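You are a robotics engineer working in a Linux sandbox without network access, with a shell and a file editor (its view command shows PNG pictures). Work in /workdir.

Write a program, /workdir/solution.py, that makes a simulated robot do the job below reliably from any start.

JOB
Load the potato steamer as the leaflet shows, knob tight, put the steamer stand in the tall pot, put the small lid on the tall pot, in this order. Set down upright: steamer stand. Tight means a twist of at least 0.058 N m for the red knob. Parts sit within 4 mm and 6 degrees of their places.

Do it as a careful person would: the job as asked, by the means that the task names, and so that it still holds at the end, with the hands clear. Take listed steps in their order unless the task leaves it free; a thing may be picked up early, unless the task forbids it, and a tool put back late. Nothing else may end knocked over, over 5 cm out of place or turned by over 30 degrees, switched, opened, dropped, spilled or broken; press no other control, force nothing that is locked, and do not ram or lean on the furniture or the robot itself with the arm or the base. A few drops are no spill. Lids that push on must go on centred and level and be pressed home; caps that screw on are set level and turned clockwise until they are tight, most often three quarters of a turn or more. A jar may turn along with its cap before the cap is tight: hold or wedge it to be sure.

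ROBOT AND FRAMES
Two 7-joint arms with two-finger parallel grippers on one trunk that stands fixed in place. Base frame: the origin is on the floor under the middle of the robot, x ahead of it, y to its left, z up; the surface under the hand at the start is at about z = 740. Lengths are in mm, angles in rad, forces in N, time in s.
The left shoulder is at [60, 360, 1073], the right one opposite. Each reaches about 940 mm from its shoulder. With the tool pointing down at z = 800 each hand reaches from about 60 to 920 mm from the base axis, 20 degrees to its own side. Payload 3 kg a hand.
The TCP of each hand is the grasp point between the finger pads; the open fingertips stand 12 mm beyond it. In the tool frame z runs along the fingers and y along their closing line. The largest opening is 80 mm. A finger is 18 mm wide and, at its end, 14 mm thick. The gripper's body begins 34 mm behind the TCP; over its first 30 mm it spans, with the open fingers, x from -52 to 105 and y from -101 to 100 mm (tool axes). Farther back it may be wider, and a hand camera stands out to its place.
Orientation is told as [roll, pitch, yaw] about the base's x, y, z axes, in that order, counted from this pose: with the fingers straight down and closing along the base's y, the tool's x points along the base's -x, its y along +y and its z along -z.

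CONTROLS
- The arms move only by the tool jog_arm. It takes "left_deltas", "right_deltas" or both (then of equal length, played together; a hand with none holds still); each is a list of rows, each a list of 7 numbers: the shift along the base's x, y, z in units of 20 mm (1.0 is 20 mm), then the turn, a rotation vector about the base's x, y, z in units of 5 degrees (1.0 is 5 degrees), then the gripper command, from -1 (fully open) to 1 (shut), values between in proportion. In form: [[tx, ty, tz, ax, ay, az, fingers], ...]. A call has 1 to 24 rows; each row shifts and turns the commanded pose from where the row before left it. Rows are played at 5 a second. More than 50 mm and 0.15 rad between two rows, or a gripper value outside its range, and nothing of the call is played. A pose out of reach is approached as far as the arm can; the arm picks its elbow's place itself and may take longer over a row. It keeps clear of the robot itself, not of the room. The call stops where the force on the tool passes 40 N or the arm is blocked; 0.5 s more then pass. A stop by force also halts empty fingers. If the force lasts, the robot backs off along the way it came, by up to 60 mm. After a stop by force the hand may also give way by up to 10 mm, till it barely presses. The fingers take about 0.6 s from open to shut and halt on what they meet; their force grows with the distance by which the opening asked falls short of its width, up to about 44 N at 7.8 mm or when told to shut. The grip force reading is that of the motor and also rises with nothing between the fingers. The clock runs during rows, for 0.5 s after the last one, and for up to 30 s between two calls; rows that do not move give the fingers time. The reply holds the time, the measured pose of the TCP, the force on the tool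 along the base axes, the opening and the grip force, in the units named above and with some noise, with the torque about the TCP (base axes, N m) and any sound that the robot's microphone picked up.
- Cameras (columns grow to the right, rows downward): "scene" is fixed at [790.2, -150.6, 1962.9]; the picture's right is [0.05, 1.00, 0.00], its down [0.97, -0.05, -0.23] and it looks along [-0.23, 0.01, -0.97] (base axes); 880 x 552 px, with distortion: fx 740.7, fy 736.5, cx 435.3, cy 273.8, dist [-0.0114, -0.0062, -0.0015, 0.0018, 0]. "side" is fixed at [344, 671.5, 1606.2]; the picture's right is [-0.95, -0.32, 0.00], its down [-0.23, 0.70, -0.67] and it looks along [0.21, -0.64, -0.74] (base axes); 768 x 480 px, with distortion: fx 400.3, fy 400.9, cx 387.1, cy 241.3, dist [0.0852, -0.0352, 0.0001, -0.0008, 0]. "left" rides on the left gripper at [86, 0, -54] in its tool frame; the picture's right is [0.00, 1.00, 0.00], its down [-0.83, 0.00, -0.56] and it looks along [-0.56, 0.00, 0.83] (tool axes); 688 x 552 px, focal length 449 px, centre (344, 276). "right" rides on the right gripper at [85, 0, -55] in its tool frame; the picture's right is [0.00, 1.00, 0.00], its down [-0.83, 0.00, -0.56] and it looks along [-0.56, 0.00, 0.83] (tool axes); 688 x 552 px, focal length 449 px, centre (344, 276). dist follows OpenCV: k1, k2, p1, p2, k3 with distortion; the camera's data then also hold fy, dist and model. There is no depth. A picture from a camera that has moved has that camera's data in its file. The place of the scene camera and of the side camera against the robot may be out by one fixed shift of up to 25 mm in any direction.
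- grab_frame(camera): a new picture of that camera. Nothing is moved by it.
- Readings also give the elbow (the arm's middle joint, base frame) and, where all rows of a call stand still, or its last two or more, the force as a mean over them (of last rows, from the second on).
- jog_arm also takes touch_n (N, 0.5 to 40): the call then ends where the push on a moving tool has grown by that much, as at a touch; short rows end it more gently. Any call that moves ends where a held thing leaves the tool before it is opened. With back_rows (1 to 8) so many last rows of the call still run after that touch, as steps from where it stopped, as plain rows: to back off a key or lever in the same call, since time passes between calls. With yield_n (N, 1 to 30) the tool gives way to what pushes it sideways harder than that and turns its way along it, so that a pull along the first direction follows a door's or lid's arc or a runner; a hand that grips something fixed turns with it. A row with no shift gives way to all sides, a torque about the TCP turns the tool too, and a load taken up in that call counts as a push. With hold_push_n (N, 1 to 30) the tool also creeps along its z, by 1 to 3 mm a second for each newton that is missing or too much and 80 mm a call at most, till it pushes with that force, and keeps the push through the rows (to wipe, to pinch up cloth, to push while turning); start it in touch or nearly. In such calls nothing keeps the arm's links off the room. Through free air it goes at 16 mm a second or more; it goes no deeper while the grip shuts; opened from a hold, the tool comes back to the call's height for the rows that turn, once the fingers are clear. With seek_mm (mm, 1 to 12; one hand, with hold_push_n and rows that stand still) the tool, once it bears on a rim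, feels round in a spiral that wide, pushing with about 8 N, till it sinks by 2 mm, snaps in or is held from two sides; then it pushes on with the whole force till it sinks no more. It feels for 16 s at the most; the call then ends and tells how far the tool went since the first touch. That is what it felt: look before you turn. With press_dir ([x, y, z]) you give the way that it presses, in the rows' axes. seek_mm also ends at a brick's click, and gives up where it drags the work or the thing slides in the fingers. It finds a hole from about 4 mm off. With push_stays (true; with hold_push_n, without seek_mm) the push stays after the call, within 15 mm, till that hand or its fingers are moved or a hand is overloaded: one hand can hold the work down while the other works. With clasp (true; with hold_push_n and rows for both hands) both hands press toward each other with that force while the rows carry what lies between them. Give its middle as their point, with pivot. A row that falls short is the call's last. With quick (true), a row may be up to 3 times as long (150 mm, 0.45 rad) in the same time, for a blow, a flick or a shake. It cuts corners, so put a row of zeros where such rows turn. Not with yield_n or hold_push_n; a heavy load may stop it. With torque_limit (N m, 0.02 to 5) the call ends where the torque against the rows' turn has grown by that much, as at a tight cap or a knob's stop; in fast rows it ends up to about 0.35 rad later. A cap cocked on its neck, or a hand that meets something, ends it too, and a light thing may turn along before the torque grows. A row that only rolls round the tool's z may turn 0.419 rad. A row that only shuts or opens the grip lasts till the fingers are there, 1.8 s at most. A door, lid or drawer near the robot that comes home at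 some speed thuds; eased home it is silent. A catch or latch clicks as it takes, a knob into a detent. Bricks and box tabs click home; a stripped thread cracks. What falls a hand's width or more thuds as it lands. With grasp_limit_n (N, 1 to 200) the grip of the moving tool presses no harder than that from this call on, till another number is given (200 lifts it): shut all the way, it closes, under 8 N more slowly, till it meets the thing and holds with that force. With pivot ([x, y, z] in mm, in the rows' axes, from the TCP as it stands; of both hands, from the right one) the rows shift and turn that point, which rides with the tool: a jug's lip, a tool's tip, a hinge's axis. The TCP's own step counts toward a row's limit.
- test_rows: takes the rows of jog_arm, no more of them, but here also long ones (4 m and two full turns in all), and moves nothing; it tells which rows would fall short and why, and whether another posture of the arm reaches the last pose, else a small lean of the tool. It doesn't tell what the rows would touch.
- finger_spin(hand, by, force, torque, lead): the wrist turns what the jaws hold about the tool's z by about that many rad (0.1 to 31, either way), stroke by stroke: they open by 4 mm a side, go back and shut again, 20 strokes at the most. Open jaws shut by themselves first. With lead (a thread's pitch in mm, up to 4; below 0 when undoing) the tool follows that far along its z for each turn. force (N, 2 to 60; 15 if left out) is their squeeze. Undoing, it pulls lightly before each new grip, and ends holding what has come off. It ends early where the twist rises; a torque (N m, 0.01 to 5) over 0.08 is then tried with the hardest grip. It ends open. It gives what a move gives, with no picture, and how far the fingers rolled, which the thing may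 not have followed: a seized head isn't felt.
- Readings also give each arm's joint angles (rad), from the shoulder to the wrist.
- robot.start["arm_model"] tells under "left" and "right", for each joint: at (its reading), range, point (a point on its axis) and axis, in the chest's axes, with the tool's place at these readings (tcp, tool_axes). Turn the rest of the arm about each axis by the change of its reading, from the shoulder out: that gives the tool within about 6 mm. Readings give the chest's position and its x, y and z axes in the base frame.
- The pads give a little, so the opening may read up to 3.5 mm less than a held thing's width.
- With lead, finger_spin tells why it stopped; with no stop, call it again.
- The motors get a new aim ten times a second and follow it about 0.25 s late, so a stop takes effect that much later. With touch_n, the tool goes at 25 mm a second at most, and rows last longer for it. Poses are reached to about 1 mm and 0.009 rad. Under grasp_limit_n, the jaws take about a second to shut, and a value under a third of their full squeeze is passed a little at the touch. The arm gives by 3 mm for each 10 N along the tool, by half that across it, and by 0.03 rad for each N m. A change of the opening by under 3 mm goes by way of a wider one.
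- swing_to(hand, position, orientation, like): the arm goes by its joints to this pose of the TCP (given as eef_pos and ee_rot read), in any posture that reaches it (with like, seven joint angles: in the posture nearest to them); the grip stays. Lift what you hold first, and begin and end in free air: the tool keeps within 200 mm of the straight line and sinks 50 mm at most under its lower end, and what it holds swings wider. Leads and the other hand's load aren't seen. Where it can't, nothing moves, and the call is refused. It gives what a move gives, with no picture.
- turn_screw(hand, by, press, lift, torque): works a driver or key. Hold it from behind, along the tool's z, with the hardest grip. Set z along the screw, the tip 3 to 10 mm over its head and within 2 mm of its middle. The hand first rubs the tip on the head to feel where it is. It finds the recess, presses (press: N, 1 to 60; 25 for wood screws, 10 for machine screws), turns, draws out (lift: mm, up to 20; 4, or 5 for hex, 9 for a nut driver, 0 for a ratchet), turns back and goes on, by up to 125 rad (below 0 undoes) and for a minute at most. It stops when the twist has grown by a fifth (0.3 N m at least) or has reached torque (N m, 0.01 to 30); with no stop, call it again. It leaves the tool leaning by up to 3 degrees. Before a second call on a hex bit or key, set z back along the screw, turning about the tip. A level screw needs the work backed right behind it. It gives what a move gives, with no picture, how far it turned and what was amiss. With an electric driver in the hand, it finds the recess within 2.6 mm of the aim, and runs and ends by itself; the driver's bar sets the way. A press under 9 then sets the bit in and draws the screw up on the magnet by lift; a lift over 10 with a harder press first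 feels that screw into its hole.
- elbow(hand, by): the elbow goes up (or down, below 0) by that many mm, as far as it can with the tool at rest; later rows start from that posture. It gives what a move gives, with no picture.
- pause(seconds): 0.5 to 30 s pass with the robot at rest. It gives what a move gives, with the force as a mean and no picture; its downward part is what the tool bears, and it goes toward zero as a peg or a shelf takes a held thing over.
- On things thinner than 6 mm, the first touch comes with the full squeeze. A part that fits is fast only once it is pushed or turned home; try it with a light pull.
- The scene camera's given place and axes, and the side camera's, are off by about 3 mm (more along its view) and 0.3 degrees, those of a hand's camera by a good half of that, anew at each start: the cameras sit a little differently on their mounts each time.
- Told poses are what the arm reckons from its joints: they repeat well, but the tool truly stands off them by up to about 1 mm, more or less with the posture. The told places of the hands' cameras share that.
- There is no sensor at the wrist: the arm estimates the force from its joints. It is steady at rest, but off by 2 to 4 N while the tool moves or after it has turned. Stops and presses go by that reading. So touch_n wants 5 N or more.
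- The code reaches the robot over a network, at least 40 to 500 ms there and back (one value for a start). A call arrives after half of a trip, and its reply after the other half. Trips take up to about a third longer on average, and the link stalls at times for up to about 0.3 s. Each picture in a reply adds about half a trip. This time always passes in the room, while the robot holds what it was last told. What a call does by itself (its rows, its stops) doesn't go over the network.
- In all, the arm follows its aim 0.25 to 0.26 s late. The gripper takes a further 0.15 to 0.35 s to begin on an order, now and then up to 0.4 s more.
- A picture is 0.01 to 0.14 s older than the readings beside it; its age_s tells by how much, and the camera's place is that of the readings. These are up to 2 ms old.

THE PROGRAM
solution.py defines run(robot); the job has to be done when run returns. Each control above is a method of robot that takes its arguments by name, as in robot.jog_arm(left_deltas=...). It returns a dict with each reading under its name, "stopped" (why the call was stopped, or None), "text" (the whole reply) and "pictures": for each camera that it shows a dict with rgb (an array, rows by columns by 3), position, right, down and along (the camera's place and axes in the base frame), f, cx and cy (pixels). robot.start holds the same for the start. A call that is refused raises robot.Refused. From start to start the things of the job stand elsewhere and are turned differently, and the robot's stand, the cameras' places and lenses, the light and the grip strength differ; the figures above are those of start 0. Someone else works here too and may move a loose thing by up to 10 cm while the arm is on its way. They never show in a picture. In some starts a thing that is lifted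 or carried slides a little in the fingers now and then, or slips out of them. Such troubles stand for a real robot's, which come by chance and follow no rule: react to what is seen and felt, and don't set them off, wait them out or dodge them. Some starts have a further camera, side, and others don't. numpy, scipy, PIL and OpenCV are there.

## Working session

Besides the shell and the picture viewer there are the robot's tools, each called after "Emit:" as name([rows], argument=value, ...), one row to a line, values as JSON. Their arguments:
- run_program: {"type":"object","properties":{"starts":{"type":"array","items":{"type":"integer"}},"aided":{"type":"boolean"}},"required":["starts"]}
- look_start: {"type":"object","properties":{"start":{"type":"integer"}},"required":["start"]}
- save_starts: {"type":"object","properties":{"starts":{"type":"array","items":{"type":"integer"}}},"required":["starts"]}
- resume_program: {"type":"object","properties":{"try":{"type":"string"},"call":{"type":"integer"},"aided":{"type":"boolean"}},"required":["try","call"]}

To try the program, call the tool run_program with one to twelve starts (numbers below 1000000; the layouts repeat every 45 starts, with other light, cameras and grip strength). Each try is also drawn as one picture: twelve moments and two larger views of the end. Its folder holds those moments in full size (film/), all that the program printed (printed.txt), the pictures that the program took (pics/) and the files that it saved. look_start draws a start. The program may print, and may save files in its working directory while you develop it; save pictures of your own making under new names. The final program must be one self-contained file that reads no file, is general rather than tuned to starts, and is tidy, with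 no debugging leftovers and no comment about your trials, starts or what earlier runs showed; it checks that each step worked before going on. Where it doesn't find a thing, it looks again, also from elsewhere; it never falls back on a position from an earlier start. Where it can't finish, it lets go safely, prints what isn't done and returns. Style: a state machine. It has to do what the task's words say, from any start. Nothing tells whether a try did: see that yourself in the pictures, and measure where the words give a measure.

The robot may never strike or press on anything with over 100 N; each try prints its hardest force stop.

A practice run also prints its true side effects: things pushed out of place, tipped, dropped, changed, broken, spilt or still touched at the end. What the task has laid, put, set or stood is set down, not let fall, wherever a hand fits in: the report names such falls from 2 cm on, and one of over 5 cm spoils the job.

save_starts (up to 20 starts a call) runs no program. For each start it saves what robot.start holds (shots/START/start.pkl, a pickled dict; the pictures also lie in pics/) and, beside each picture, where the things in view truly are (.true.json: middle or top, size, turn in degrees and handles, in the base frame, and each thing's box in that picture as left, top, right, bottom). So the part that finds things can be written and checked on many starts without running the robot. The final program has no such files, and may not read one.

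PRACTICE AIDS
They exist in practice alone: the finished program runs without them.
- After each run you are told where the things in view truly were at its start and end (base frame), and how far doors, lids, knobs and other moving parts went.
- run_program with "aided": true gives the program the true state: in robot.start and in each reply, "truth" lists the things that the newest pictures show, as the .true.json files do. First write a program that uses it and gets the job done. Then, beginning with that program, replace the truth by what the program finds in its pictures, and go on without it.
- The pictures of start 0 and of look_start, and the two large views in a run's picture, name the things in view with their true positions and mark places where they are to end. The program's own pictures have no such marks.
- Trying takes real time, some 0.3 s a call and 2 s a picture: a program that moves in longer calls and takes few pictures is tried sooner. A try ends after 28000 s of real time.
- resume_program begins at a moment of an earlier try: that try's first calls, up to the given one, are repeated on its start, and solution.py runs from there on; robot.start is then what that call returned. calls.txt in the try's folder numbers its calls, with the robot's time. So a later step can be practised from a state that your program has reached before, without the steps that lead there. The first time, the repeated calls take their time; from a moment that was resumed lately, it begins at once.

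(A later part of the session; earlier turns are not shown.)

```bash
cd /workdir && cat dev/p1_head.py dev/p2_vision.py
```

```text
"""Load the potato steamer, put it in the tall pot and put the lid on.

A state machine (class Job) runs the steps. Everything is found with the two hand
cameras (View and the find_* functions), and each grasp is chosen from many hand
attitudes by reach and by clearance (the plan_* functions).
Lengths are in mm and angles in degrees, in the robot's base frame.
"""
from collections import Counter
from contextlib import suppress
from dataclasses import dataclass, field, replace
from enum import Enum
from functools import partial
from itertools import product

import cv2
import numpy as np
from scipy import ndimage
from scipy.optimize import least_squares
from scipy.spatial.transform import Rotation

HANDS = ("left", "right")
UP = np.array([0.0, 0.0, 1.0])

# Sizes of the things; heights count from a thing's foot.
TABLE_Z = 740.0
TRAY_FLOOR, TRAY_RIM = 4.0, 12.0
BOSS_TOP, ROD_TOP = 20.0, 159.0
PLATE_RADIUS, PLATE_DISC, HUB_TOP, HUB_WIDTH = 72.5, 13.5, 42.0, 18.0
CUP_CIRCLE, CUP_RADIUS, CUP_SEAT = 43.0, 24.0, 16.5
POTATO_RADIUS, POTATO_MIDDLE = 15.5, 14.0
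KNOB_WIDTH, KNOB_MIDDLE, KNOB_OUTLINE_MIDDLE = 29.0, 14.5, 13.3
KNOB_TRAVEL, THREAD_PITCH, TIGHT_TORQUE = 6.0, 1.0, 0.058
POT_RADIUS, POT_FLOOR, POT_TOP = 94.0, 4.0, 168.0
HANDLE_REACH, HANDLE_HEIGHT = 126.0, 146.0
LID_RADIUS, LID_SINK, LID_KNOB_MIDDLE, LID_KNOB_WIDTH = 97.4, 6.0, 57.0, 39.0
TIERS = 3

# Level circles that show as edges: x, y, height, radius.
CUP_ANGLES = np.array([0.0, 120.0, 240.0])
CUP_RINGS = [(CUP_CIRCLE * np.cos(a), CUP_CIRCLE * np.sin(a), PLATE_DISC, CUP_RADIUS)
             for a in np.radians(CUP_ANGLES)]
HUB_RINGS = [(0, 0, HUB_TOP, HUB_WIDTH / 2), (0, 0, HUB_TOP, 3.6)]
PLATE_RINGS = [(0, 0, PLATE_DISC, PLATE_RADIUS)] + CUP_RINGS
STAND_RINGS = [(0, 0, 2.5, 60.0)]
POT_RINGS = [(0, 0, POT_TOP, POT_RADIUS), (0, 0, POT_TOP, 91.0)]
LID_RINGS = [(0, 0, 4.5, LID_RADIUS), (0, 0, 13.5, 85.0)]

# The hand, in tool axes. Pad edges run clockwise round the dark pad as the camera
# sees it, with y counted from the pad's face; the last two border on the white finger.
CAMERA_PLACE = np.array([85.0, 0.0, -54.1])
CAMERA_AXES = np.array([[0, 1, 0], [-0.8272, 0, -0.5619], [-0.5619, 0, 0.8272]])
PAD_EDGES = np.array([
    [[8.7, -8.0, 11.0], [8.7, -0.5, 11.0]],
    [[-8.7, 0.1, 2.0], [-8.7, 0.1, -3.5]],
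    [[-8.7, -0.5, -4.2], [-8.7, -7.7, -4.2]],
    [[-7.0, -8.25, -4.2], [7.0, -7.85, -4.6]],
    [[8.7, -9.25, -3.5], [8.7, -9.25, 9.5]],
])
PAD_EDGE_TRUST = np.array([1, 1, 1, 3, 3])


def turn(axis, degrees):
    return Rotation.from_euler(axis, degrees, degrees=True).as_matrix()


def heading(degrees):
    """Level unit vector(s) in the given direction."""
    a = np.radians(degrees)
    return np.stack([np.cos(a), np.sin(a), np.zeros_like(a)], axis=-1)


def unit(vector):
    return vector / np.linalg.norm(vector, axis=-1, keepdims=True)


def wrap(angle, period=360.0):
    return (angle + period / 2) % period - period / 2


def apart(a, b):
    """Level distance between points."""
    return np.linalg.norm(np.asarray(a)[..., :2] - np.asarray(b)[..., :2], axis=-1)


def at_height(point, z):
    return np.array([point[0], point[1], z], float)


def dot(a, b):
    return (a * b).sum(axis=-1, keepdims=True)


def tier_foot(tier):
    """Height of a plate's foot over the stand's foot; the lowest tier is 1."""
    return BOSS_TOP + (tier - 1) * HUB_TOP


class Setback(Exception):
    """A step did not go as it should have."""


# ---------------------------------------------------------------------- seeing


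def sample(image, pixels):
    """Bilinear values of an image at an array of (column, row)."""
    grid = np.asarray(pixels, np.float32)
    flat = grid.reshape(-1, grid.shape[-2] if grid.ndim > 1 else 1, 2)
    values = cv2.remap(image, flat, None, cv2.INTER_LINEAR, borderMode=cv2.BORDER_REPLICATE)
    return values.reshape(grid.shape[:-1] + image.shape[2:])


@dataclass(eq=False)
class Thing:
    """A sighting: the middle of a thing's foot (of a potato or knob: its middle)."""
    place: np.ndarray
    score: float = 0.0
    axes: np.ndarray = field(default_factory=lambda: np.eye(3))
    eye: np.ndarray = None
    rims: np.ndarray = ()

    @property
    def yaw(self):
        return np.degrees(np.arctan2(self.axes[1, 0], self.axes[0, 0]))

    @property
    def slant(self):
        return np.degrees(np.arccos(np.clip(self.axes[2, 2], -1, 1)))

    @property
    def seen_twice(self):
        """One picture scores 1 at the most; the scores of pictures that agree are added up."""
        return self.score > 1

    def seen_from(self, tcp, tool):
        """The same thing in the tool's axes."""
        return Thing((self.place - tcp) @ tool, self.score, tool.T @ self.axes)

    def carried_by(self, tcp, tool):
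        """A thing given in the tool's axes, back in the base frame."""
        return Thing(tcp + tool @ self.place, self.score, tool @ self.axes)

    def pose_to_be(self, place, yaw, hand_yaw):
        """The pose, near that yaw of the hand, that holds this thing level at a place and yaw."""
        tool = turn("z", yaw) @ self.axes.T
        angles = Rotation.from_matrix(tool * (-1, 1, -1)).as_euler("xyz", degrees=True)
        return np.r_[place - tool @ self.place, angles[:2], hand_yaw + wrap(angles[2] - hand_yaw)]


class View:
    """A picture of a hand camera, with the camera's mounting error taken out."""

    def __init__(self, picture, tcp, gap, error):
        self.rgb = np.asarray(picture["rgb"])
        self.log = np.log(cv2.GaussianBlur(np.float32(self.rgb), (0, 0), 0.7) + 10)
        self.focal = picture["f"]
        self.centre = np.array([picture["cx"], picture["cy"]]) - 0.5
        self.told_axes = np.array([picture[k] for k in ("right", "down", "along")], float)
        self.tool = self.told_axes.T @ CAMERA_AXES
        self.told_eye = np.array(picture["position"], float)
        self.tcp, self.gap = tcp, gap
        self.sightings = {}
        self.correct(error)
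        self.free = np.zeros(self.rgb.shape[:2], np.float32)
        self.free[2:-2, 2:-2] = 1
        for side in (-1, 1):
            self.hide([self.tcp + self.tool @ (x, side * (gap / 2 + y), z)
                       for x in (-10, 10) for y, z in ((-1.5, 12.5), (16, 12.5), (-1.5, -6), (30, -30), (0, -30))])

    def correct(self, error):
        """error: a shift (mm) and a turn about the TCP (mrad), both in the camera's axes."""
        twist = Rotation.from_rotvec(error[3:] @ self.told_axes / 1000).as_matrix()
        self.axes = self.told_axes @ twist.T
        self.eye = self.tcp + twist @ (self.told_eye - self.tcp + error[:3] @ self.told_axes)

    def hide(self, points):
        """Leave out the part of the picture that these points span."""
        cv2.fillConvexPoly(self.free, cv2.convexHull(self.pixel(points).astype(np.int32)), 0)

    def pixel(self, points):
        local = (np.asarray(points, float) - self.eye) @ self.axes.T
        return self.centre + self.focal * local[..., :2] / np.maximum(local[..., 2:], 10)

    def ray(self, pixels):
        flat = (np.asarray(pixels, float) - self.centre) / self.focal
        return unit(flat @ self.axes[:2] + self.axes[2])

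    def on_level(self, pixels, z):
        ray = self.ray(pixels)
        return self.eye + ray * (z - self.eye[2]) / np.minimum(ray[..., 2:], -0.01)

    def sees(self, points):
        return sample(self.free, self.pixel(points)) > 0.99

    def all(self, find, z):
        """What a finder makes out anywhere in the picture, on one level."""
        if (find, z) not in self.sightings:
            self.sightings[find, z] = find(self, self.on_level(self.centre, z), 420)
        return self.sightings[find, z]

    def plan(self, centre, reach, step):
        """The picture laid on the level plane through centre: points, colours, validity."""
        offsets = np.arange(-reach, reach + step / 2, step)
        grid = np.stack(np.meshgrid(offsets, offsets, [0.0], indexing="ij"), -1)[:, :, 0] + centre
        pixels = self.pixel(grid)
        blur = 0.4 * step * self.focal / np.linalg.norm(centre - self.eye)
        return grid, sample(cv2.GaussianBlur(self.log, (0, 0), blur), pixels), sample(self.free, pixels) > 0.99

    def nearest_edges(self, image, pixels, normals, reach, rising=False):
        """Offset along each normal to the strongest edge within reach, and its strength."""
        steps = np.arange(-reach - 1, reach + 1.01, 0.25)
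        profile = sample(image, pixels[:, None] + steps[:, None] * normals[:, None])
        change = profile[:, 8:] - profile[:, :-8]
        strength = np.maximum(change, 0) if rising else np.linalg.norm(change, axis=-1)
        steps = steps[4:-4]
        best = np.argmax(strength * np.exp(-0.3 * (steps / reach) ** 2), axis=1)
        return steps[best], strength[np.arange(len(best)), best]


def calibrate_on_pads(view):
    """The camera's shift and roll on its mount, from where the finger pads show."""
    along = np.linspace(0, 1, 12)[:, None, None]
    points = (PAD_EDGES[:, 0] * (1 - along) + PAD_EDGES[:, 1] * along).reshape(-1, 3)
    ahead = np.tile(unit(PAD_EDGES[:, 1] - PAD_EDGES[:, 0]), (len(along), 1))

    def outline(x):
        view.correct(np.array([*x[:3], 0, 0, x[3]]))
        pixels, normals = [], []
        for side in (1, -1):
            a, b = (view.pixel(view.tcp + (p - (0, view.gap / 2, 0)) * (1, side, 1) @ view.tool.T)
                    for p in (points, points + ahead))
            pixels.append(a)
            normals.append(side * unit(b - a)[:, ::-1] * (1, -1))
        return np.vstack(pixels), np.vstack(normals)

    def contrast(x):
        pixels, normals = outline(x)
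        rise = np.tanh(sample(grey, pixels + 3 * normals) - sample(grey, pixels - 3 * normals))
        return (rise.reshape(-1, len(PAD_EDGES)) @ PAD_EDGE_TRUST).sum()

    grey = view.log.mean(axis=2)
    span = np.arange(-6, 6.1, 0.75)
    x = max((np.array([a, b, c, 0]) for a, b, c in product(span, span, range(-8, 9, 2))), key=contrast)
    for reach in (5, 3, 2):
        pixels, normals = outline(x)
        offset, strength = view.nearest_edges(grey, pixels, normals, reach, rising=True)
        weight = strength / (strength + 0.15)

        def misfit(x):
            moved = ((outline(x)[0] - pixels) * normals).sum(axis=1)
            return np.r_[(moved - offset) * weight, x / 3]

        x = least_squares(misfit, x, loss="cauchy", f_scale=0.7).x
    return np.array([*x[:3], 0, 0, x[3]])


class RingSearch:
    """How well circles on one level follow the edges of a picture, for each centre."""

    def __init__(self, view, centre, reach, step=1.5):
        self.step = step
        self.grid, self.colour, valid = view.plan(centre, reach + 100, step)
        self.valid = cv2.erode(valid.astype(np.float32), np.ones((3, 3), np.uint8))
        self.inside = apart(self.grid, centre) <= reach
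        slope = (cv2.Sobel(self.colour, cv2.CV_32F, 0, 1) + 1j * cv2.Sobel(self.colour, cv2.CV_32F, 1, 0)) / 8
        self.edges = self.valid * (slope ** 2).mean(axis=2) / ((abs(slope) ** 2).mean(axis=2) + 0.02 ** 2)

    def offsets(self, radius):
        count = int(radius / self.step) + 3
        span = np.arange(-count, count + 1) * self.step
        return span[:, None] + 1j * span[None, :]

    @staticmethod
    def sweep(image, kernel):
        return cv2.filter2D(image.astype(np.float32), -1, kernel.astype(np.float32), borderType=cv2.BORDER_CONSTANT)

    def ring(self, radius):
        offsets = self.offsets(radius)
        band = np.exp(-0.5 * ((abs(offsets) - radius) / (0.6 * self.step)) ** 2)
        band /= band.sum()
        phase = 2 * np.angle(offsets)
        match = self.sweep(self.edges.real, band * np.cos(phase)) + self.sweep(self.edges.imag, band * np.sin(phase))
        return match / np.maximum(self.sweep(self.valid, band), 0.65)

    def peaks(self, score, least, spacing):
        """Indices of the local maxima of a score, the best first."""
        score = np.where(self.inside, score, -1)
        top = (score == ndimage.maximum_filter(score, int(spacing / self.step))) & (score > least)
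        return sorted(zip(*np.nonzero(top)), key=lambda index: -score[index])


def fit_rings(view, rings, thing, height_play=2.0, slant_play=1.0, reaches=(4, 2.5, 1.5)):
    """Refine the pose of a thing so that its circles lie on the edges of the picture."""
    points, ahead = [], []
    for x, y, z, radius in rings:
        angles = np.linspace(0, 360, int(20 + 1.5 * radius), endpoint=False)
        points.append((x, y, z) + radius * heading(angles))
        ahead.append(points[-1] + 0.1 * heading(angles + 90))
    points, ahead = np.vstack(points), np.vstack(ahead)
    play = np.array([30, 30, height_play, slant_play, slant_play, 10])

    def pose(x):
        return thing.place + x[:3], Rotation.from_rotvec(x[3:], degrees=True).as_matrix() @ thing.axes

    def project(x, local):
        place, axes = pose(x)
        return view.pixel(place + local @ axes.T)

    x = np.zeros(6)
    for reach in reaches:
        pixels = project(x, points)
        normals = unit(project(x, ahead) - pixels)[:, ::-1] * (1, -1)
        offset, strength = view.nearest_edges(view.log, pixels, normals, reach)
        shown = sample(view.free, pixels) > 0.99
        weight = shown * strength / (strength + 0.1)

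        def misfit(x):
            miss = ((project(x, points) - pixels) * normals).sum(axis=1) - offset
            return np.r_[0.5 * weight * miss / (1 + (2 * miss / reach) ** 2) ** 0.4, x / play]

        x = least_squares(misfit, x).x
    miss = ((project(x, points) - pixels) * normals).sum(axis=1) - offset
    score = (weight * (abs(miss) < 1)).sum() / max(shown.sum(), len(points) / 2)
    place, axes = pose(x)
    return Thing(place, score, axes, view.eye)


def ring_colour(view, centre, radii):
    """Median log colour on level circles round a point."""
    points = centre + np.multiply.outer(radii, heading(np.arange(0, 360, 10))).reshape(-1, 3)
    shown = view.sees(points)
    return np.median(sample(view.log, view.pixel(points[shown] if shown.any() else points)), axis=0)


def warmth(log_colour):
    return log_colour[..., 0] - log_colour[..., 2]


def redness(log_colour):
    return log_colour[..., 0] - 1.4 * log_colour[..., 1] + 0.4 * log_colour[..., 2]


def find_plates(view, near, reach, least=0.5, play=3.0):
    """Plates that stand, hub up, with their foot at about the height of near."""
    search = RingSearch(view, near + PLATE_DISC * UP, reach)
    cups = search.ring(CUP_RADIUS)
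    best, best_yaw = np.full(cups.shape, -9.0, np.float32), np.zeros(cups.shape)
    for yaw in np.arange(0, 120, 2.5):
        shifts = np.rint(CUP_CIRCLE * heading(yaw + CUP_ANGLES)[:, :2] / search.step).astype(int)
        total = sum(np.roll(cups, tuple(-shift), (0, 1)) for shift in shifts)
        best_yaw[total > best] = yaw
        best = np.maximum(best, total)
    score = 0.4 * search.ring(PLATE_RADIUS) + 0.2 * best
    plates = []
    for index in search.peaks(score, least, 160):
        guess = Thing(search.grid[index] - PLATE_DISC * UP, axes=turn("z", best_yaw[index]))
        plate = fit_rings(view, PLATE_RINGS + HUB_RINGS, guess, play, play)
        plates.append(replace(plate, score=score[index]))
    return plates


def find_bare_stand(view, near, reach):
    """The stand without plates: a plain metal disc on the wood."""
    _, _, height, radius = STAND_RINGS[0]
    search = RingSearch(view, at_height(near, TABLE_Z + height), reach)
    score = search.ring(radius)
    found = []
    for index in search.peaks(score, 0.55, 80):
        centre = search.grid[index]
        inside, outside = ring_colour(view, centre, [35, 50]), ring_colour(view, centre, [66, 72])
        if warmth(outside) - warmth(inside) > 0.2:
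            stand = fit_rings(view, STAND_RINGS, Thing(centre - height * UP), 0.7, 0.1)
            found.append(replace(stand, score=score[index]))
    return found


def find_stand(view, near, reach, tiers, least=0.4):
    """The stand with so many plates on it; it has the yaw of its top plate."""
    if not tiers:
        return find_bare_stand(view, near, reach)
    top = near + tier_foot(tiers) * UP
    return [replace(plate, place=at_height(plate.place, near[2]))
            for plate in find_plates(view, top, reach, least, 0.7) if abs(plate.place[2] - top[2]) < 7]


def find_full_stand(view, near, reach):
    return find_stand(view, near, reach, TIERS)


def find_pot(view, near, reach):
    """The open pot: a bright rim round a dark inside. Its yaw is that of the handles."""
    (_, _, height, outer), (_, _, _, inner) = POT_RINGS
    search = RingSearch(view, at_height(near, TABLE_Z + height), reach)
    score = (search.ring(outer) + search.ring(inner)) / 2
    found = []
    for index in search.peaks(score, 0.5, 120):
        centre = search.grid[index]
        rim, inside = ring_colour(view, centre, [(outer + inner) / 2]), ring_colour(view, centre, [78, 84])
        if rim.mean() - inside.mean() > 0.5:
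            pot = fit_rings(view, POT_RINGS, Thing(centre - height * UP), 0.7, 0.1, (2.5, 2, 1.5))
            yaws = np.arange(0, 180, 5.0)
            bars = pot.place + HANDLE_HEIGHT * UP + HANDLE_REACH * heading(yaws[:, None] + (-10, 0, 10, 170, 180, 190))
            yaw = yaws[np.argmax(redness(sample(view.log, view.pixel(bars))).mean(axis=1))]
            found.append(replace(pot, score=score[index], axes=turn("z", yaw)))
    return found


def find_lid(view, near, reach):
    """The lid, with its foot at about the height of near: a steel band round a red knob."""
    (_, _, height, outer), (_, _, inner_height, inner) = LID_RINGS
    search = RingSearch(view, near + height * UP, reach)
    score = (search.ring(outer) + RingSearch(view, near + inner_height * UP, reach).ring(inner)) / 2
    found = []
    for index in search.peaks(score, 0.35, 120):
        foot = search.grid[index] - height * UP
        if redness(ring_colour(view, foot + LID_KNOB_MIDDLE * UP, [17])) > 0.7:
            lid = fit_rings(view, LID_RINGS, Thing(foot), 3.0, 2.0)
            found.append(replace(lid, score=score[index]))
    return found


def find_knobs(view, near, reach):
    """Round red patches of the knob's size, with their middle at the height of near."""
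    red = cv2.morphologyEx((redness(view.log) > 0.6).astype(np.uint8), cv2.MORPH_CLOSE, np.ones((5, 5), np.uint8))
    neck = int(KNOB_WIDTH / 4 * view.focal / np.linalg.norm(near - view.eye)) | 1
    red = cv2.morphologyEx(red, cv2.MORPH_OPEN, cv2.getStructuringElement(cv2.MORPH_ELLIPSE, (neck, neck)))
    found = []
    for contour in cv2.findContours(red, cv2.RETR_EXTERNAL, cv2.CHAIN_APPROX_NONE)[0]:
        hull = cv2.convexHull(contour)
        if cv2.contourArea(contour) < max(150, 0.8 * cv2.contourArea(hull)):
            continue
        rays = view.ray(hull[:, 0])
        sight = unit(rays.mean(axis=0))
        across = sight_axes(sight)
        flat = (rays / (rays @ sight)[:, None] @ across.T).astype(np.float32) * 1000
        moments = cv2.moments(flat)
        middle = sight + np.array([moments["m10"], moments["m01"]]) / moments["m00"] / 1000 @ across
        place = view.on_level(view.pixel(view.eye + 100 * middle), near[2])
        width = 2 * np.sqrt(moments["m00"] / np.pi) * np.linalg.norm(place - view.eye) / 1000
        roundness = moments["m00"] / (np.pi * cv2.minEnclosingCircle(flat)[1] ** 2)
        if abs(width - KNOB_WIDTH - 0.5) < 4.5 and roundness > 0.7 and apart(place, near) <= reach:
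            found.append(Thing(place, roundness, eye=view.eye))
    return sorted(found, key=lambda knob: -knob.score)


def sight_axes(sight):
    """Two unit vectors across a line of sight (or across each of many)."""
    first = unit(np.cross(sight, (0.6, 0.8, 0.0)))
    return np.stack([first, np.cross(sight, first)], axis=-2)


def yellowness(view):
    smooth = cv2.GaussianBlur(np.float32(view.rgb), (0, 0), 1.0)
    return np.log(np.maximum(0.3 * smooth[..., 0] + 0.7 * smooth[..., 1] - smooth[..., 2], 0) + 15)


def fit_potato(view, guess, yellow):
    """Fit an ellipse to a potato's outline. Gives its middle, at the distance of the guess."""
    angles = np.radians(np.arange(0, 360, 7.5))
    shape = np.stack([np.cos(angles), np.sin(angles), np.ones_like(angles), np.cos(2 * angles), np.sin(2 * angles)], 1)
    spokes = shape[:, :2] @ sight_axes(unit(guess - view.eye))
    stiffness = np.diag([0.05, 0.05, 0.7, 0.7, 0.7])
    x = np.zeros(5)
    for reach in (3.5, 2.5, 1.5):
        middle = guess + x[:2] @ spokes[[0, len(angles) // 4]]
        points = middle + (POTATO_RADIUS + shape[:, 2:] @ x[2:])[:, None] * spokes
        pixels = view.pixel(points)
        inward = view.pixel(points - spokes) - pixels
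        scale = np.linalg.norm(inward, axis=1)
        offset, strength = view.nearest_edges(yellow, pixels, unit(inward), np.ceil(reach * scale.mean()), rising=True)
        shown = sample(view.free, pixels) > 0.99
        wanted = shape @ x - offset / scale
        for _ in range(4):
            weight = shown * strength / (strength + 0.08) / np.hypot(1, 2 * (wanted - shape @ x) / reach)
            x = np.linalg.lstsq(np.vstack([shape * weight[:, None], stiffness]),
                                np.r_[wanted * weight, np.zeros(5)], rcond=None)[0]
    agree = shown * strength / (strength + 0.04) * (abs(wanted - shape @ x) < 0.8)
    plausible = abs(x[2]) < 2.6 and np.hypot(x[3], x[4]) < 2.6
    score = plausible * agree.sum() / max(shown.sum(), len(angles) / 3)
    return Thing(guess + x[:2] @ spokes[[0, len(angles) // 4]], score, eye=view.eye)


def find_potatoes(view, near, reach, least=0.62):
    """Round patches, yellower than all round them, with their middle at the height of near."""
    yellow = yellowness(view)
    grid, _, valid = view.plan(near, reach, 2.5)
    across = sight_axes(unit(grid - view.eye))
    pixels = view.pixel(grid)
    first, second = (view.pixel(grid + across[..., k, :]) - pixels for k in (0, 1))
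    soft = cv2.GaussianBlur(yellow, (0, 0), view.focal / np.linalg.norm(near - view.eye))
    drops = []
    for angle in np.radians(np.arange(0, 360, 22.5)):
        spoke = np.cos(angle) * first + np.sin(angle) * second
        outside = np.minimum(sample(soft, pixels + 16 * spoke), sample(soft, pixels + 19 * spoke))
        drops.append(np.tanh(3 * (sample(soft, pixels + 11 * spoke) - outside)))
    score = np.where(valid & (apart(grid, near) <= reach), np.sort(drops, axis=0)[:12].mean(axis=0), -1)
    found = []
    for index in zip(*np.nonzero((score == ndimage.maximum_filter(score, 13)) & (score > 0.15))):
        potato = fit_potato(view, grid[index], yellow)
        potato.place = view.on_level(view.pixel(potato.place), near[2])
        colour = ring_colour(view, potato.place, [3, 6, 9])
        if potato.score > least and colour[1] - colour[2] > 0.3 and redness(colour) < 0.25:
            found.append(potato)
    return sorted(found, key=lambda potato: -potato.score)


def read_cups(view, stand, tiers):
    """For each cup of the top plate: its seat, and the potato in it or None."""
    foot = stand.place + tier_foot(tiers) * UP
    metal = ring_colour(view, foot + PLATE_DISC * UP, [PLATE_RADIUS - 4])
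    yellow = yellowness(view)
    cups = []
    for seat in foot + CUP_SEAT * UP + CUP_CIRCLE * heading(stand.yaw + CUP_ANGLES):
        potato = None
        if warmth(ring_colour(view, seat, [4, 8, 11])) - warmth(metal) > 0.4:
            potato = fit_potato(view, fit_potato(view, seat, yellow).place, yellow)
            potato.place = view.on_level(view.pixel(potato.place), seat[2])
        cups.append((seat, potato))
    return cups


def wood_warmth(view):
    """The warmth of colour that parts the wooden table from the trays."""
    levels = (np.clip(warmth(view.log), -0.2, 1.2) * 150 + 30).astype(np.uint8)
    return cv2.threshold(levels, 0, 1, cv2.THRESH_OTSU)[0] / 150 - 0.2


def read_ground(view, middle, wood):
    """Height of the ground under a small thing, and posts round it where a tray's rim may be."""
    grid, colour, valid = view.plan(at_height(middle, TABLE_Z + TRAY_RIM), 60, 3.0)
    aside = np.linalg.norm(np.cross(unit(grid - view.eye), middle - view.eye), axis=-1)
    tray = warmth(colour) < wood
    valid &= aside > POTATO_RADIUS + 3
    close = valid & (aside < POTATO_RADIUS + 8)
    on_tray = 2 * (tray & close).sum() > close.sum()
    other = ndimage.binary_opening(valid & (tray != on_tray))
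    rim = grid[other & ~ndimage.binary_erosion(other) & (apart(grid, middle) < 52)]
    return TABLE_Z + on_tray * TRAY_FLOOR, [(x, y, 5 if on_tray else 2, z, 0) for x, y, z in rim]
```

```bash
cd /workdir && cat dev/p3_plan.py dev/p9_debug.py; cat mk.sh lg.sh ctx.sh
```

```text
# -------------------------------------------------------------------- planning
# A pose is [x, y, z, roll, tilt, yaw]; its yaw runs on past half a turn, as the wrist does.
# An obstacle is an upright post: x, y, radius, top, and how far it is drawn out both ways along y.
# The hand is a set of balls: x, y, z, radius.

SIDE = {"left": 1, "right": -1}
SHOULDER = {hand: np.array([60.0, 360.0 * side, 1073.0]) for hand, side in SIDE.items()}
UPPER_ARM, FOREARM, FOREARM_KINK, WRIST_OFFSET, HAND_LENGTH = 326.6, 392.8, 12.1, 88.0, 207.0
SPIN_MIDDLE, SPIN_LIMIT = -45.0, 164.0
WRIST_RADII = (60.0, 53.0, 60.0, 33.0)
YAWS = np.arange(-260, 261, 10)
WIDE_OPEN, FINGERTIP, FINGER_WIDTH = 80.0, 12.0, 18.0
BARRED = 100.0
FAR = 1e4

HAND_BALLS = np.array([
    *((side * x, y, z, 10)
      for side, y, (x, z) in product((-1, 1), range(-90, 91, 12), ((10, -44), (14, -66), (19, -92), (22, -119)))),
    *product((-42, -30), (-11, 0, 11), (-68, -85), [10]),
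    *product((89, 105), (-5, 5), (-68, -82), [10]),
    *((x, y, 0.44 * x - 128, 8) for x in range(30, 86, 9) for y in (-5, 5)),
    *((x, y, -108, 10) for x, y, _ in 36 * heading(np.arange(0, 360, 20))),
    (0, 0, -140, 46), (0, 0, -180, 48), (0, 0, -225, 52),
], float)


def finger_balls(opening):
    """The room that the fingers sweep between this opening and a held thing."""
    return np.array([(x, side * y, z, 5.0)
                     for side, x, (z, back) in product((-1, 1), (-4, 4), ((7, 9), (-4, 12), (-16, 18), (-28, 24)))
                     for y in np.linspace(18, opening / 2 + back, 3)])


def tool_axes(poses):
    return turn("xyz", poses[..., 3:]) * (-1, 1, -1)


def pose_at(point, tilt, yaw, place_in_tool=(0, 0, 0)):
    """Pose(s) with the given attitude that have the point at a place in the tool's axes."""
    poses = np.stack(np.broadcast_arrays(*point, 0.0, tilt, yaw), axis=-1).astype(float)
    poses[..., :3] -= tool_axes(poses) @ place_in_tool
    return poses


def raised(poses, by):
    return poses + (0, 0, by, 0, 0, 0)


def at_z(pose, z):
    return raised(pose, z - pose[2])


def bearing(hand, points):
    span = points[..., :3] - SHOULDER[hand]
    return np.degrees(np.arctan2(span[..., 1], span[..., 0]))


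def excess(value, easy, limit):
    """A cost: nothing up to the easy value, 1 at the limit, barred beyond it."""
    share = np.maximum((value - easy) / (limit - easy), 0)
    return share ** 2 + BARRED * (share > 1)


def posture(hand, poses):
    """The arm's strain in each pose, with its elbow up, and the middles of its wrist's balls."""
    axes = tool_axes(poses)
    back, fingers = -axes[..., 0], axes[..., 2]
    root = poses[:, :3] - HAND_LENGTH * fingers
    forearm = heading(bearing(hand, root))
    for _ in range(6):
        across = unit(forearm - dot(forearm, fingers) * fingers)
        wrist = root - WRIST_OFFSET * across
        span = wrist - SHOULDER[hand]
        reach = np.linalg.norm(span, axis=1, keepdims=True)
        corner = np.arccos(np.clip((FOREARM ** 2 + reach ** 2 - UPPER_ARM ** 2) / (2 * FOREARM * reach), -1, 1))
        pitch = np.arcsin(span[:, 2:] / reach) - corner - np.radians(FOREARM_KINK)
        outward = heading(bearing(hand, wrist))
        forearm = outward * np.cos(pitch) + UP * np.sin(pitch)
    hinge = unit(np.cross(forearm, fingers))
    bend = np.degrees(np.arccos(np.clip(dot(forearm, fingers), -1, 1)))
    roll = np.degrees(np.arccos(np.clip(dot(hinge, np.cross(UP, outward)), -1, 1)))
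    about = poses[:, 5:] - bearing(hand, wrist)[:, None]
    spin = SIDE[hand] * (about + wrap(np.degrees(np.arctan2(dot(back, hinge), dot(back, across))) - about))
    strain = (excess(reach, 660, 712) + excess(reach, 310, 230) + excess(bend, 55, 18) + excess(bend, 140, 172)
              + excess(roll, 45, 105) + excess(abs(spin - SPIN_MIDDLE), SPIN_LIMIT - 45, SPIN_LIMIT - 10))
    bulge = wrist - SIDE[hand] * 75 * hinge
    return strain[:, 0], np.stack([wrist, bulge, wrist - 110 * forearm, bulge - 110 * forearm], axis=1)


def within_reach(hand, poses):
    """Poses in free air, shifted to or from the shoulder where the arm would be stretched or folded up."""
    span = posture(hand, np.atleast_2d(poses))[1][:, 0] - SHOULDER[hand]
    level = np.linalg.norm(span[:, :2], axis=1, keepdims=True)
    least, most = (np.sqrt(np.maximum(reach ** 2 - span[:, 2:] ** 2, 0)) for reach in (250, 700))
    shift = span[:, :2] * (np.clip(level, least, most) / level - 1)
    return poses + np.pad(shift, ((0, 0), (0, 4))).reshape(poses.shape)


def crowding(middles, radii, posts):
    """For each post and pose: 0 if all balls are well clear of it, 1 at a touch, more inside."""
    shares = [np.zeros(len(middles))]
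    for x, y, radius, top, stretch in posts:
        beside = np.hypot(middles[..., 0] - x, np.maximum(abs(middles[..., 1] - y) - stretch, 0)) - radius
        gap = np.hypot(np.maximum(beside, 0), np.maximum(middles[..., 2] - top, 0)) - radii
        shares.append(np.maximum(1 - gap / (4 + 0.8 * radii), 0).max(axis=1))
    return np.array(shares)


def pose_costs(hand, poses, posts, opening=WIDE_OPEN, rims=()):
    """What each pose costs in strain and in nearness to obstacles."""
    cost, wrist = posture(hand, poses)
    usable = cost < BARRED
    if usable.any():
        balls = np.vstack([finger_balls(opening), HAND_BALLS])
        middles = poses[usable, None, :3] + balls[:, :3] @ tool_axes(poses[usable]).transpose(0, 2, 1)
        middles, radii = np.hstack([middles, wrist[usable]]), np.r_[balls[:, 3], WRIST_RADII]
        near = apart(posts[:, None], poses).min(axis=1) - posts[:, 2] - posts[:, 4] < 300
        cost[usable] += 3 * excess(crowding(middles, radii, posts[near]), 0, 1.1).sum(axis=0)
        cost[usable] += 2 * crowding(middles, radii, rims).max(axis=0) ** 2
    return cost


@dataclass
class Spot:
    """Where the hand takes or leaves a thing.

    The point lies at a depth along the fingers, or under it if the fingertips would pass the floor.
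    """
    point: np.ndarray
    depth: float
    opening: float
    posts: np.ndarray
    rims: np.ndarray = ()
    floor: float = 0.0

    def pose(self, tilt, yaw):
        tips = (FINGERTIP - self.depth, FINGER_WIDTH / 2) @ heading(abs(tilt))[:2]
        return raised(pose_at(self.point, tilt, yaw, (0, 0, self.depth)), max(self.floor + tips - self.point[2], 0))

    def costs(self, hand, tilt, yaws):
        poses = self.pose(tilt, yaws)
        return (pose_costs(hand, poses, self.posts, self.opening, self.rims) + posture(hand, raised(poses, 150))[0]
                + excess(-SIDE[hand] * self.point[1], 0, 260))


@dataclass
class Plan:
    cost: float
    hand: str
    take: np.ndarray
    leave: np.ndarray
    opening: float


def plan_transfer(source, target, tilts, starts, failed, twist=0.0, period=10):
    """The best hand and poses to take a thing and to leave it, turned by twist (mod period).

    tilts: the favourite first. starts: the present pose of each hand that may be used.
    failed: plans that came to nothing; others like them are shunned.
    """
    turns = YAWS[None, :] - YAWS[:, None]
    turning = 0.002 * abs(turns + twist) + BARRED * (turns % period != 0)
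    plans = []
    for (hand, start), tilt in product(starts.items(), tilts):
        stay = (apart(start, source.point) < 30) & (abs(start[4] - tilt) < 2) & (abs(start[5] - YAWS) < 2)
        taking = source.costs(hand, tilt, YAWS) + 0.001 * abs(YAWS - start[5]) - 0.4 * stay
        for plan in failed:
            if plan.hand == hand and plan.take[4] == tilt and apart(plan.take, source.point) < 15:
                taking += 3 * (abs(plan.take[5] - YAWS) < 25)
        total = taking[:, None] + target.costs(hand, tilt, YAWS + twist) + turning + 0.02 * abs(tilt - tilts[0])
        take, leave = np.unravel_index(np.argmin(total), total.shape)
        plans.append(Plan(total[take, leave], hand, source.pose(tilt, YAWS[take]),
                          target.pose(tilt, YAWS[leave] + twist), source.opening))
    return min(plans, key=lambda plan: plan.cost)


def plan_look(hand, yaw, point, distance, posts):
    """A pose of about that yaw whose camera looks steeply down at the point."""
    tilts, yaws = np.array(list(product((30, 20, 10, 0, -10), yaw + np.arange(-180, 181, 15)))).T
    poses = pose_at(point, tilts, yaws, CAMERA_PLACE + distance * unit(CAMERA_AXES[2] - 0.07 * CAMERA_AXES[1]))
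    return poses[np.argmin(pose_costs(hand, poses, posts) + 0.01 * abs(yaws - yaw) - 0.03 * tilts)]


def plan_way(hand, start, goal, height, posts):
    """Up, and across at a safe height to above the goal; with upright fingers between where that is easier."""
    first, last = at_z(start, max(height, start[2])), at_z(goal, max(height, goal[2]))
    count = int(max(np.linalg.norm((last - first)[:3]) / 40, np.linalg.norm((last - first)[3:]) / 7)) + 2
    direct = np.linspace(first, last, count)
    upright = direct.copy()
    upright[:, 4] = np.interp(np.linspace(0, 3, count), range(4), (first[4], 0, 0, last[4]))
    direct, upright = within_reach(hand, direct), within_reach(hand, upright)
    return upright if pose_costs(hand, direct, posts).mean() > pose_costs(hand, upright, posts).mean() + 0.3 else direct


class Scene:
    """What is known of the things on the table."""

    def __init__(self):
        self.stand = self.knob = self.pot = self.lid = None
        self.plates, self.potatoes, self.empty_cups = [], [], []
        self.tiers, self.knob_set = 0, False
        self.back, self.middle, self.wall = 590.0, 0.0, -520.0

    def widen(self):
        """The leaflet stands behind the farthest part, and the wall beyond the pot."""
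        small = [thing for thing in self.potatoes + [self.knob] if thing and thing.seen_twice]
        for things, room in (([self.stand], 150), (self.plates, 85), (small, 30)):
            self.back = max([self.back] + [thing.place[0] + room for thing in things if thing])
        if self.stand and not self.middle:
            self.middle = self.stand.place[1]
        if self.pot:
            self.wall = min(self.wall, self.pot.place[1] - 140)

    def posts(self, *without, tiers=None):
        tiers = tiers or self.tiers
        stack = [(3, ROD_TOP), (HUB_WIDTH / 2, tier_foot(tiers + 1)), (PLATE_RADIUS, max(tier_foot(tiers) + 9, 3))]
        if self.knob_set:
            stack.append((KNOB_WIDTH / 2, tier_foot(TIERS + 1) + 2 * KNOB_MIDDLE))
        shapes = [
            ([self.stand], stack),
            (self.plates, [(PLATE_RADIUS, PLATE_DISC + 3), (HUB_WIDTH / 2, HUB_TOP)]),
            (self.potatoes + [self.knob], [(POTATO_RADIUS + 1, 12)]),
            ([self.pot], [(POT_RADIUS, POT_TOP)]),
            ([self.lid], [(LID_RADIUS, 12), (75, 30), (LID_KNOB_WIDTH / 2, LID_KNOB_MIDDLE + 6)]),
        ]
        posts = [(*thing.place[:2], radius, thing.place[2] + top, 0)
                 for things, shape in shapes for thing in things if thing and thing not in without
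                 for radius, top in shape]
        if self.pot:
            corners = self.pot.place + (HANDLE_REACH - 10) * heading(self.pot.yaw + np.array([-9, 9, 171, 189]))
            posts += [(x, y, 19, z + HANDLE_HEIGHT + 5, 0) for x, y, z in corners]
        leaflet = [(self.back + 15 + 0.64 * z, self.middle + 120, 15, TABLE_Z + z, 230) for z in range(10, 251, 40)]
        wall = [(500, self.wall - FAR, FAR, FAR, 0)]
        return np.array(posts + leaflet + wall)


# ---------------------------------------------------------------------- moving

TRAVEL_Z = 955.0
MM_PER_DEGREE = 5.6
SOFT_FORCE, FULL_FORCE = 6.0, 200.0
ELBOW_PLAY = np.radians(18)


class Arms:
    """Both arms, with their grippers and cameras."""

    def __init__(self, robot, scene):
        self.robot, self.scene = robot, scene
        self.readings = dict(robot.start)
        self.opening = dict.fromkeys(HANDS, WIDE_OPEN)
        self.held_width = dict.fromkeys(HANDS, 0.0)
        self.camera_error = dict.fromkeys(HANDS, np.zeros(6))

    def gap(self, hand):
        return self.readings[hand + "_finger_gap"]

    def twist(self, hand):
        return self.readings[hand + "_wrist_torque"][2]

    def pose(self, hand):
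        pose = np.r_[self.readings[hand + "_eef_pos"], np.degrees(self.readings[hand + "_ee_rot"])]
        about = bearing(hand, pose) + SIDE[hand] * np.degrees(self.readings[hand + "_joint angles"][6])
        pose[5] = about + wrap(pose[5] - about)
        return pose

    def rest(self, seconds=0.5):
        self.note(self.robot.pause(seconds=seconds))

    def look(self, hand):
        self.rest()
        picture = self.robot.grab_frame(camera=hand)["pictures"][hand]
        return View(picture, self.pose(hand)[:3], self.gap(hand), self.camera_error[hand])

    def row(self, hand, shift=(0, 0, 0), spin=(0, 0, 0)):
        return np.r_[np.divide(shift, 20), np.divide(spin, 5), 1 - self.opening[hand] / 40].round(4).tolist()

    def rows(self, hand, way, stride=45.0):
        """Rows that lead through these poses, by at most a stride each."""
        rows, here = [], self.pose(hand)
        for goal in way:
            count = max(np.linalg.norm((goal - here)[:3]), MM_PER_DEGREE * np.linalg.norm((goal - here)[3:])) / stride
            for there in np.linspace(here, goal, int(np.ceil(count - 1e-6)) + 1)[1:]:
                spin = Rotation.from_matrix(tool_axes(there) @ tool_axes(here).T).as_rotvec(degrees=True)
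                rows.append(self.row(hand, (there - here)[:3], spin))
                here = there
        return rows

    def note(self, reply):
        """Take in the reply to a move. Tells whether a touch that was asked for ended it."""
        self.readings.update(reply)
        for hand in HANDS:
            if self.gap(hand) < 0.6 * self.held_width[hand] - 1:
                self.held_width[hand] = 0.0
                raise Setback("the thing slipped out of the fingers")
        stop = reply["stopped"]
        if stop and "as was asked" not in stop and ("left the tool" not in stop or any(self.held_width.values())):
            raise Setback(stop)
        if "out of reach" in reply["text"]:
            raise Setback("a pose is out of reach")
        return bool(stop)

    def play(self, rows, **options):
        """Play rows, given for each hand. Tells whether a touch ended them."""
        count = max(map(len, rows.values()))
        rows = {hand: own + [self.row(hand)] * (count - len(own)) for hand, own in rows.items()}
        for first in range(0, count, 24):
            deltas = {hand + "_deltas": own[first:first + 24] for hand, own in rows.items()}
            if self.note(self.robot.jog_arm(**deltas, **options)):
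                return True
        return False

    def move(self, ways, stride=45.0):
        """Lead each named hand through its poses, and make sure that it got there."""
        self.play({hand: self.rows(hand, way, stride) for hand, way in ways.items()})
        for hand, way in ways.items():
            miss = self.pose(hand) - way[-1]
            if np.linalg.norm(miss[:3]) > 12 or abs(miss[3:]).max() > 4:
                raise Setback(f"the {hand} hand fell short of its pose")

    def straighten(self, hand):
        """The elbow drifts aside as the arm moves about; bring it back over the arm."""
        pose, joints = self.pose(hand), np.array(self.readings[hand + "_joint angles"])
        if abs(joints[2]) > ELBOW_PLAY:
            swing = -SIDE[hand] * np.radians(bearing(hand, posture(hand, pose[None])[1][0, 0]))
            joints[:3] = swing, joints[1] * np.cos(joints[0] - swing), 0
            with suppress(self.robot.Refused):
                self.note(self.robot.swing_to(hand=hand, position=pose[:3].tolist(), like=joints.tolist(),
                                              orientation=list(self.readings[hand + "_ee_rot"])))

    def travel(self, hand, goal, height=TRAVEL_Z, stride=45.0):
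        here = self.pose(hand)
        if apart(here, goal) > 12 or abs(here - goal)[3:].max() > 6:
            self.move({hand: plan_way(hand, here, goal, height, self.scene.posts())}, stride)
            self.straighten(hand)
        if abs(self.pose(hand) - goal).max() > 2:
            self.move({hand: [goal]}, stride)

    def feel(self, hand, goal, force=8.0, stride=4.0):
        """Go slowly towards a pose until something is touched."""
        return self.play({hand: self.rows(hand, [goal], stride)}, touch_n=force)

    def grip(self, hand, width, force=FULL_FORCE):
        self.opening[hand] = 0.0
        self.play({hand: [self.row(hand)] * 2}, grasp_limit_n=force)
        if abs(self.gap(hand) - width) > 0.2 * width:
            raise Setback(f"the fingers shut to {self.gap(hand):.0f} mm, not {width:.0f} mm")
        self.held_width[hand] = width

    def let_go(self, hand, opening, height=0.0):
        """Open the fingers, at first only so far that they still guide the thing; then rise to a height."""
        rows, here = [], self.pose(hand)
        way = [raised(here, 30), within_reach(hand, at_z(here, max(height, here[2] + 30)))] if height else []
        if height and self.held_width[hand]:
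            self.opening[hand] = self.gap(hand) + 3.3
            rows = [self.row(hand)] * 6
        self.opening[hand], self.held_width[hand] = opening, 0.0
        self.play({hand: rows + [self.row(hand)] * 3 + self.rows(hand, way)})




# ---- development logger (not part of the final program)
import pickle, time, traceback, sys
np.set_printoptions(precision=1, suppress=True, linewidth=200)
LOG = open("log.txt", "w")
G = dict(n=0, state="", truth=[], job=None)
def log(*a):
    t = G["job"].arms.readings["t"] if G["job"] else 0
    print(f"{t:6.1f}", *a, file=LOG); LOG.flush()
_step = Job.step
def step(self, state):
    G["job"] = self; G["state"] = state.name
    log("==", state.name, self.progress())
    r = _step(self, state)
    if r is State.RECOVER: log("SETBACK")
    return r
Job.step = step
_sb = Setback.__init__
def sb(self, *a): log("!!", *a); _sb(self, *a)
Setback.__init__ = sb
def look(self, hand):
    self.rest()
    r = self.robot.grab_frame(camera=hand); p = dict(r["pictures"][hand]); G["truth"] = r.get("truth") or []
    j = G["job"]
    q = dict(p, truth=G["truth"], cam=hand, error=self.camera_error[hand], read={k: v for k, v in self.readings.items() if k not in ("pictures", "truth", "arm_model")},
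             tiers=j.scene.tiers, stand=j.scene.stand and (j.scene.stand.place, j.scene.stand.yaw), held=j.held and (j.held.place, j.held.axes), wood=j.wood.get(hand))
    del q["rgb"]; q["jpg"] = cv2.imencode(".png", np.asarray(p["rgb"]))[1]
    pickle.dump(q, open(f"p{G['n']:03d}_{G['state']}.pkl", "wb")); log("look", G["n"], hand); G["n"] += 1
    st = [t for t in G["truth"] if "stand" in t["name"]]
    if st and G["state"].startswith(("INSPECT", "TIGHT")):
        c = np.array(st[0]["centre"])
        log("  truth", [(t["name"].split()[-1], *t["centre"], t["yaw"], t["tilt"]) for t in G["truth"] if apart(t["centre"], c) < 75])
    return View(p, self.pose(hand)[:3], self.gap(hand), self.camera_error[hand])
Arms.look = look
_play = Arms.play
def play(self, rows, **o):
    try: return _play(self, rows, **o)
    finally:
        R = self.readings
        for h in rows: log("  ", sys._getframe(1).f_code.co_name, h[0], len(rows[h]), self.pose(h), "F", R[h + "_wrist_force"], R[h + "_wrist_torque"][2], "gap", R[h + "_finger_gap"], R[h + "_grasp_force"], np.degrees(R[h + "_joint angles"]).round().astype(int), (R.get("stopped") or "")[:150], [(k, R[k]) for k in R if "sound" in k or "reach" in k or "hear" in k] or "")
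        for k in [k for k in R if "sound" in k or "reach" in k or "hear" in k]: del R[k]
Arms.play = play
def wrapfind(fn, key):
    f = globals()[fn]
    def g(view, near, reach, *a, **k):
        out = f(view, near, reach, *a, **k)
        if reach < 200:
            T = [t for t in G["truth"] if key in t["name"]]
            log("  ", fn, np.array(near), [(o.place, round(float(o.score), 2), round(o.yaw, 1), round(o.slant, 1), "err", o.place[:2] - min(T, key=lambda t: apart(t["centre"], o.place))["centre"][:2] if T else "") for o in out])
        return out
    globals()[fn] = g
for fn, key in [("find_plates", "plate"), ("find_bare_stand", "stand"), ("find_pot", "tall"), ("find_lid", "lid"), ("find_knobs", "knob"), ("find_potatoes", "scrub")]: wrapfind(fn, key)
_rc = read_cups
def read_cups(view, stand, tiers):
    out = _rc(view, stand, tiers); log("   cups", [(s[:2], p and (p.place - s)[:2], p and round(float(p.score), 2)) for s, p in out]); return out
_mh = Job.measure_held_plate
def mh(self, view):
    a = self.held; _mh(self, view); b = self.held
    log("   held", a.place, "->", b.place, Rotation.from_matrix(b.axes @ a.axes.T).as_rotvec(degrees=True), round(b.score, 2))
Job.measure_held_plate = mh
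_tk = Job.take
def tk(self, *a, **k):
    _tk(self, *a, **k); log("   plan", self.plan)
Job.take = tk
_ts = Job.take_stock
def ts(self, *a):
    t = time.process_time(); m = _ts(self, *a); s = self.scene
    log("   stock", m, round(time.process_time() - t, 1), s.back, s.tiers, [(p.place[:2].round(), round(float(p.score), 2)) for p in [s.stand, s.pot, s.lid, s.knob] + s.plates + s.potatoes if p], self.arms.camera_error); return m
Job.take_stock = ts
_kh = Job.knob_height
def kh(self, view):
    z = _kh(self, view); log("   knob z", round(z, 1), "tcp", view.tcp); return z
Job.knob_height = kh

def enc(x):
    if isinstance(x, (Thing, Plan, Scene)): return ("@", type(x).__name__, {k: enc(v) for k, v in vars(x).items()})
    if type(x) in (list, tuple): return type(x)(enc(v) for v in x)
    return x
def dec(x):
    if type(x) is tuple and len(x) == 3 and isinstance(x[0], str) and x[0] == "@":
        o = object.__new__(globals()[x[1]]); vars(o).update({k: dec(v) for k, v in x[2].items()}); return o
    if type(x) in (list, tuple): return type(x)(dec(v) for v in x)
    return x
class Counting:
    def __init__(self, r): self._r = r
    def __getattr__(self, k):
        a = getattr(self._r, k)
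        if k in ("start", "Refused"): return a
        def f(*p, **q): G["calls"] += 1; return a(*p, **q)
        return f
G["calls"] = 0; STATES = []; RESUME = None
_st2 = Job.step
def st2(self, state):
    global RESUME
    if RESUME:
        S = RESUME; RESUME = None; state = State[S["state"]]; G["calls"] = S["calls"]; G["n"] = S["n"]
        vars(self).update({k: dec(v) for k, v in S["job"].items()}); vars(self.arms).update(S["arms"]); self.arms.scene = self.scene
    STATES.append(pickle.dumps(dict(state=state.name, calls=G["calls"], n=G["n"], t=self.arms.readings["t"], job={k: enc(v) for k, v in vars(self).items() if k not in ("robot", "arms")},
                       arms={k: v for k, v in vars(self.arms).items() if k not in ("robot", "scene", "readings")})))
    pickle.dump(STATES, open("states.pkl", "wb"))
    try: return _st2(self, state)
    except Exception: log("!! CRASH", traceback.format_exc()); raise
Job.step = st2
def run(robot): Job(Counting(robot)).run()
cd /workdir; cat dev/p1_head.py dev/p2_vision.py dev/p3_plan.py dev/p4_job.py "$@" > solution.py; python3 -m py_compile solution.py && wc -l solution.py
# lg.sh run from to : log between robot times
awk -v a=$2 -v b=$3 '$1>=a && $1<=b' /workdir/runs/$1/log.txt | sed -e 's/array(//g; s/np.float64//g; s/  */ /g; s/stopped in row.*was asked.*/TOUCH/' | cut -c1-${4:-210}
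# ctx.sh run nbefore maxcount : log lines before each setback
grep -v "truth\| look \|SETBACK\|stock" /workdir/runs/$1/log.txt | grep -B${2:-3} -m${3:-2} '!!' | sed -e 's/array(//g; s/np.float64//g; s/  */ /g; s/stopped in row.*was asked.*/TOUCH/; s/ F \[[^]]*\] [-0-9.]* gap/ g/' | cut -c1-${4:-250}
```

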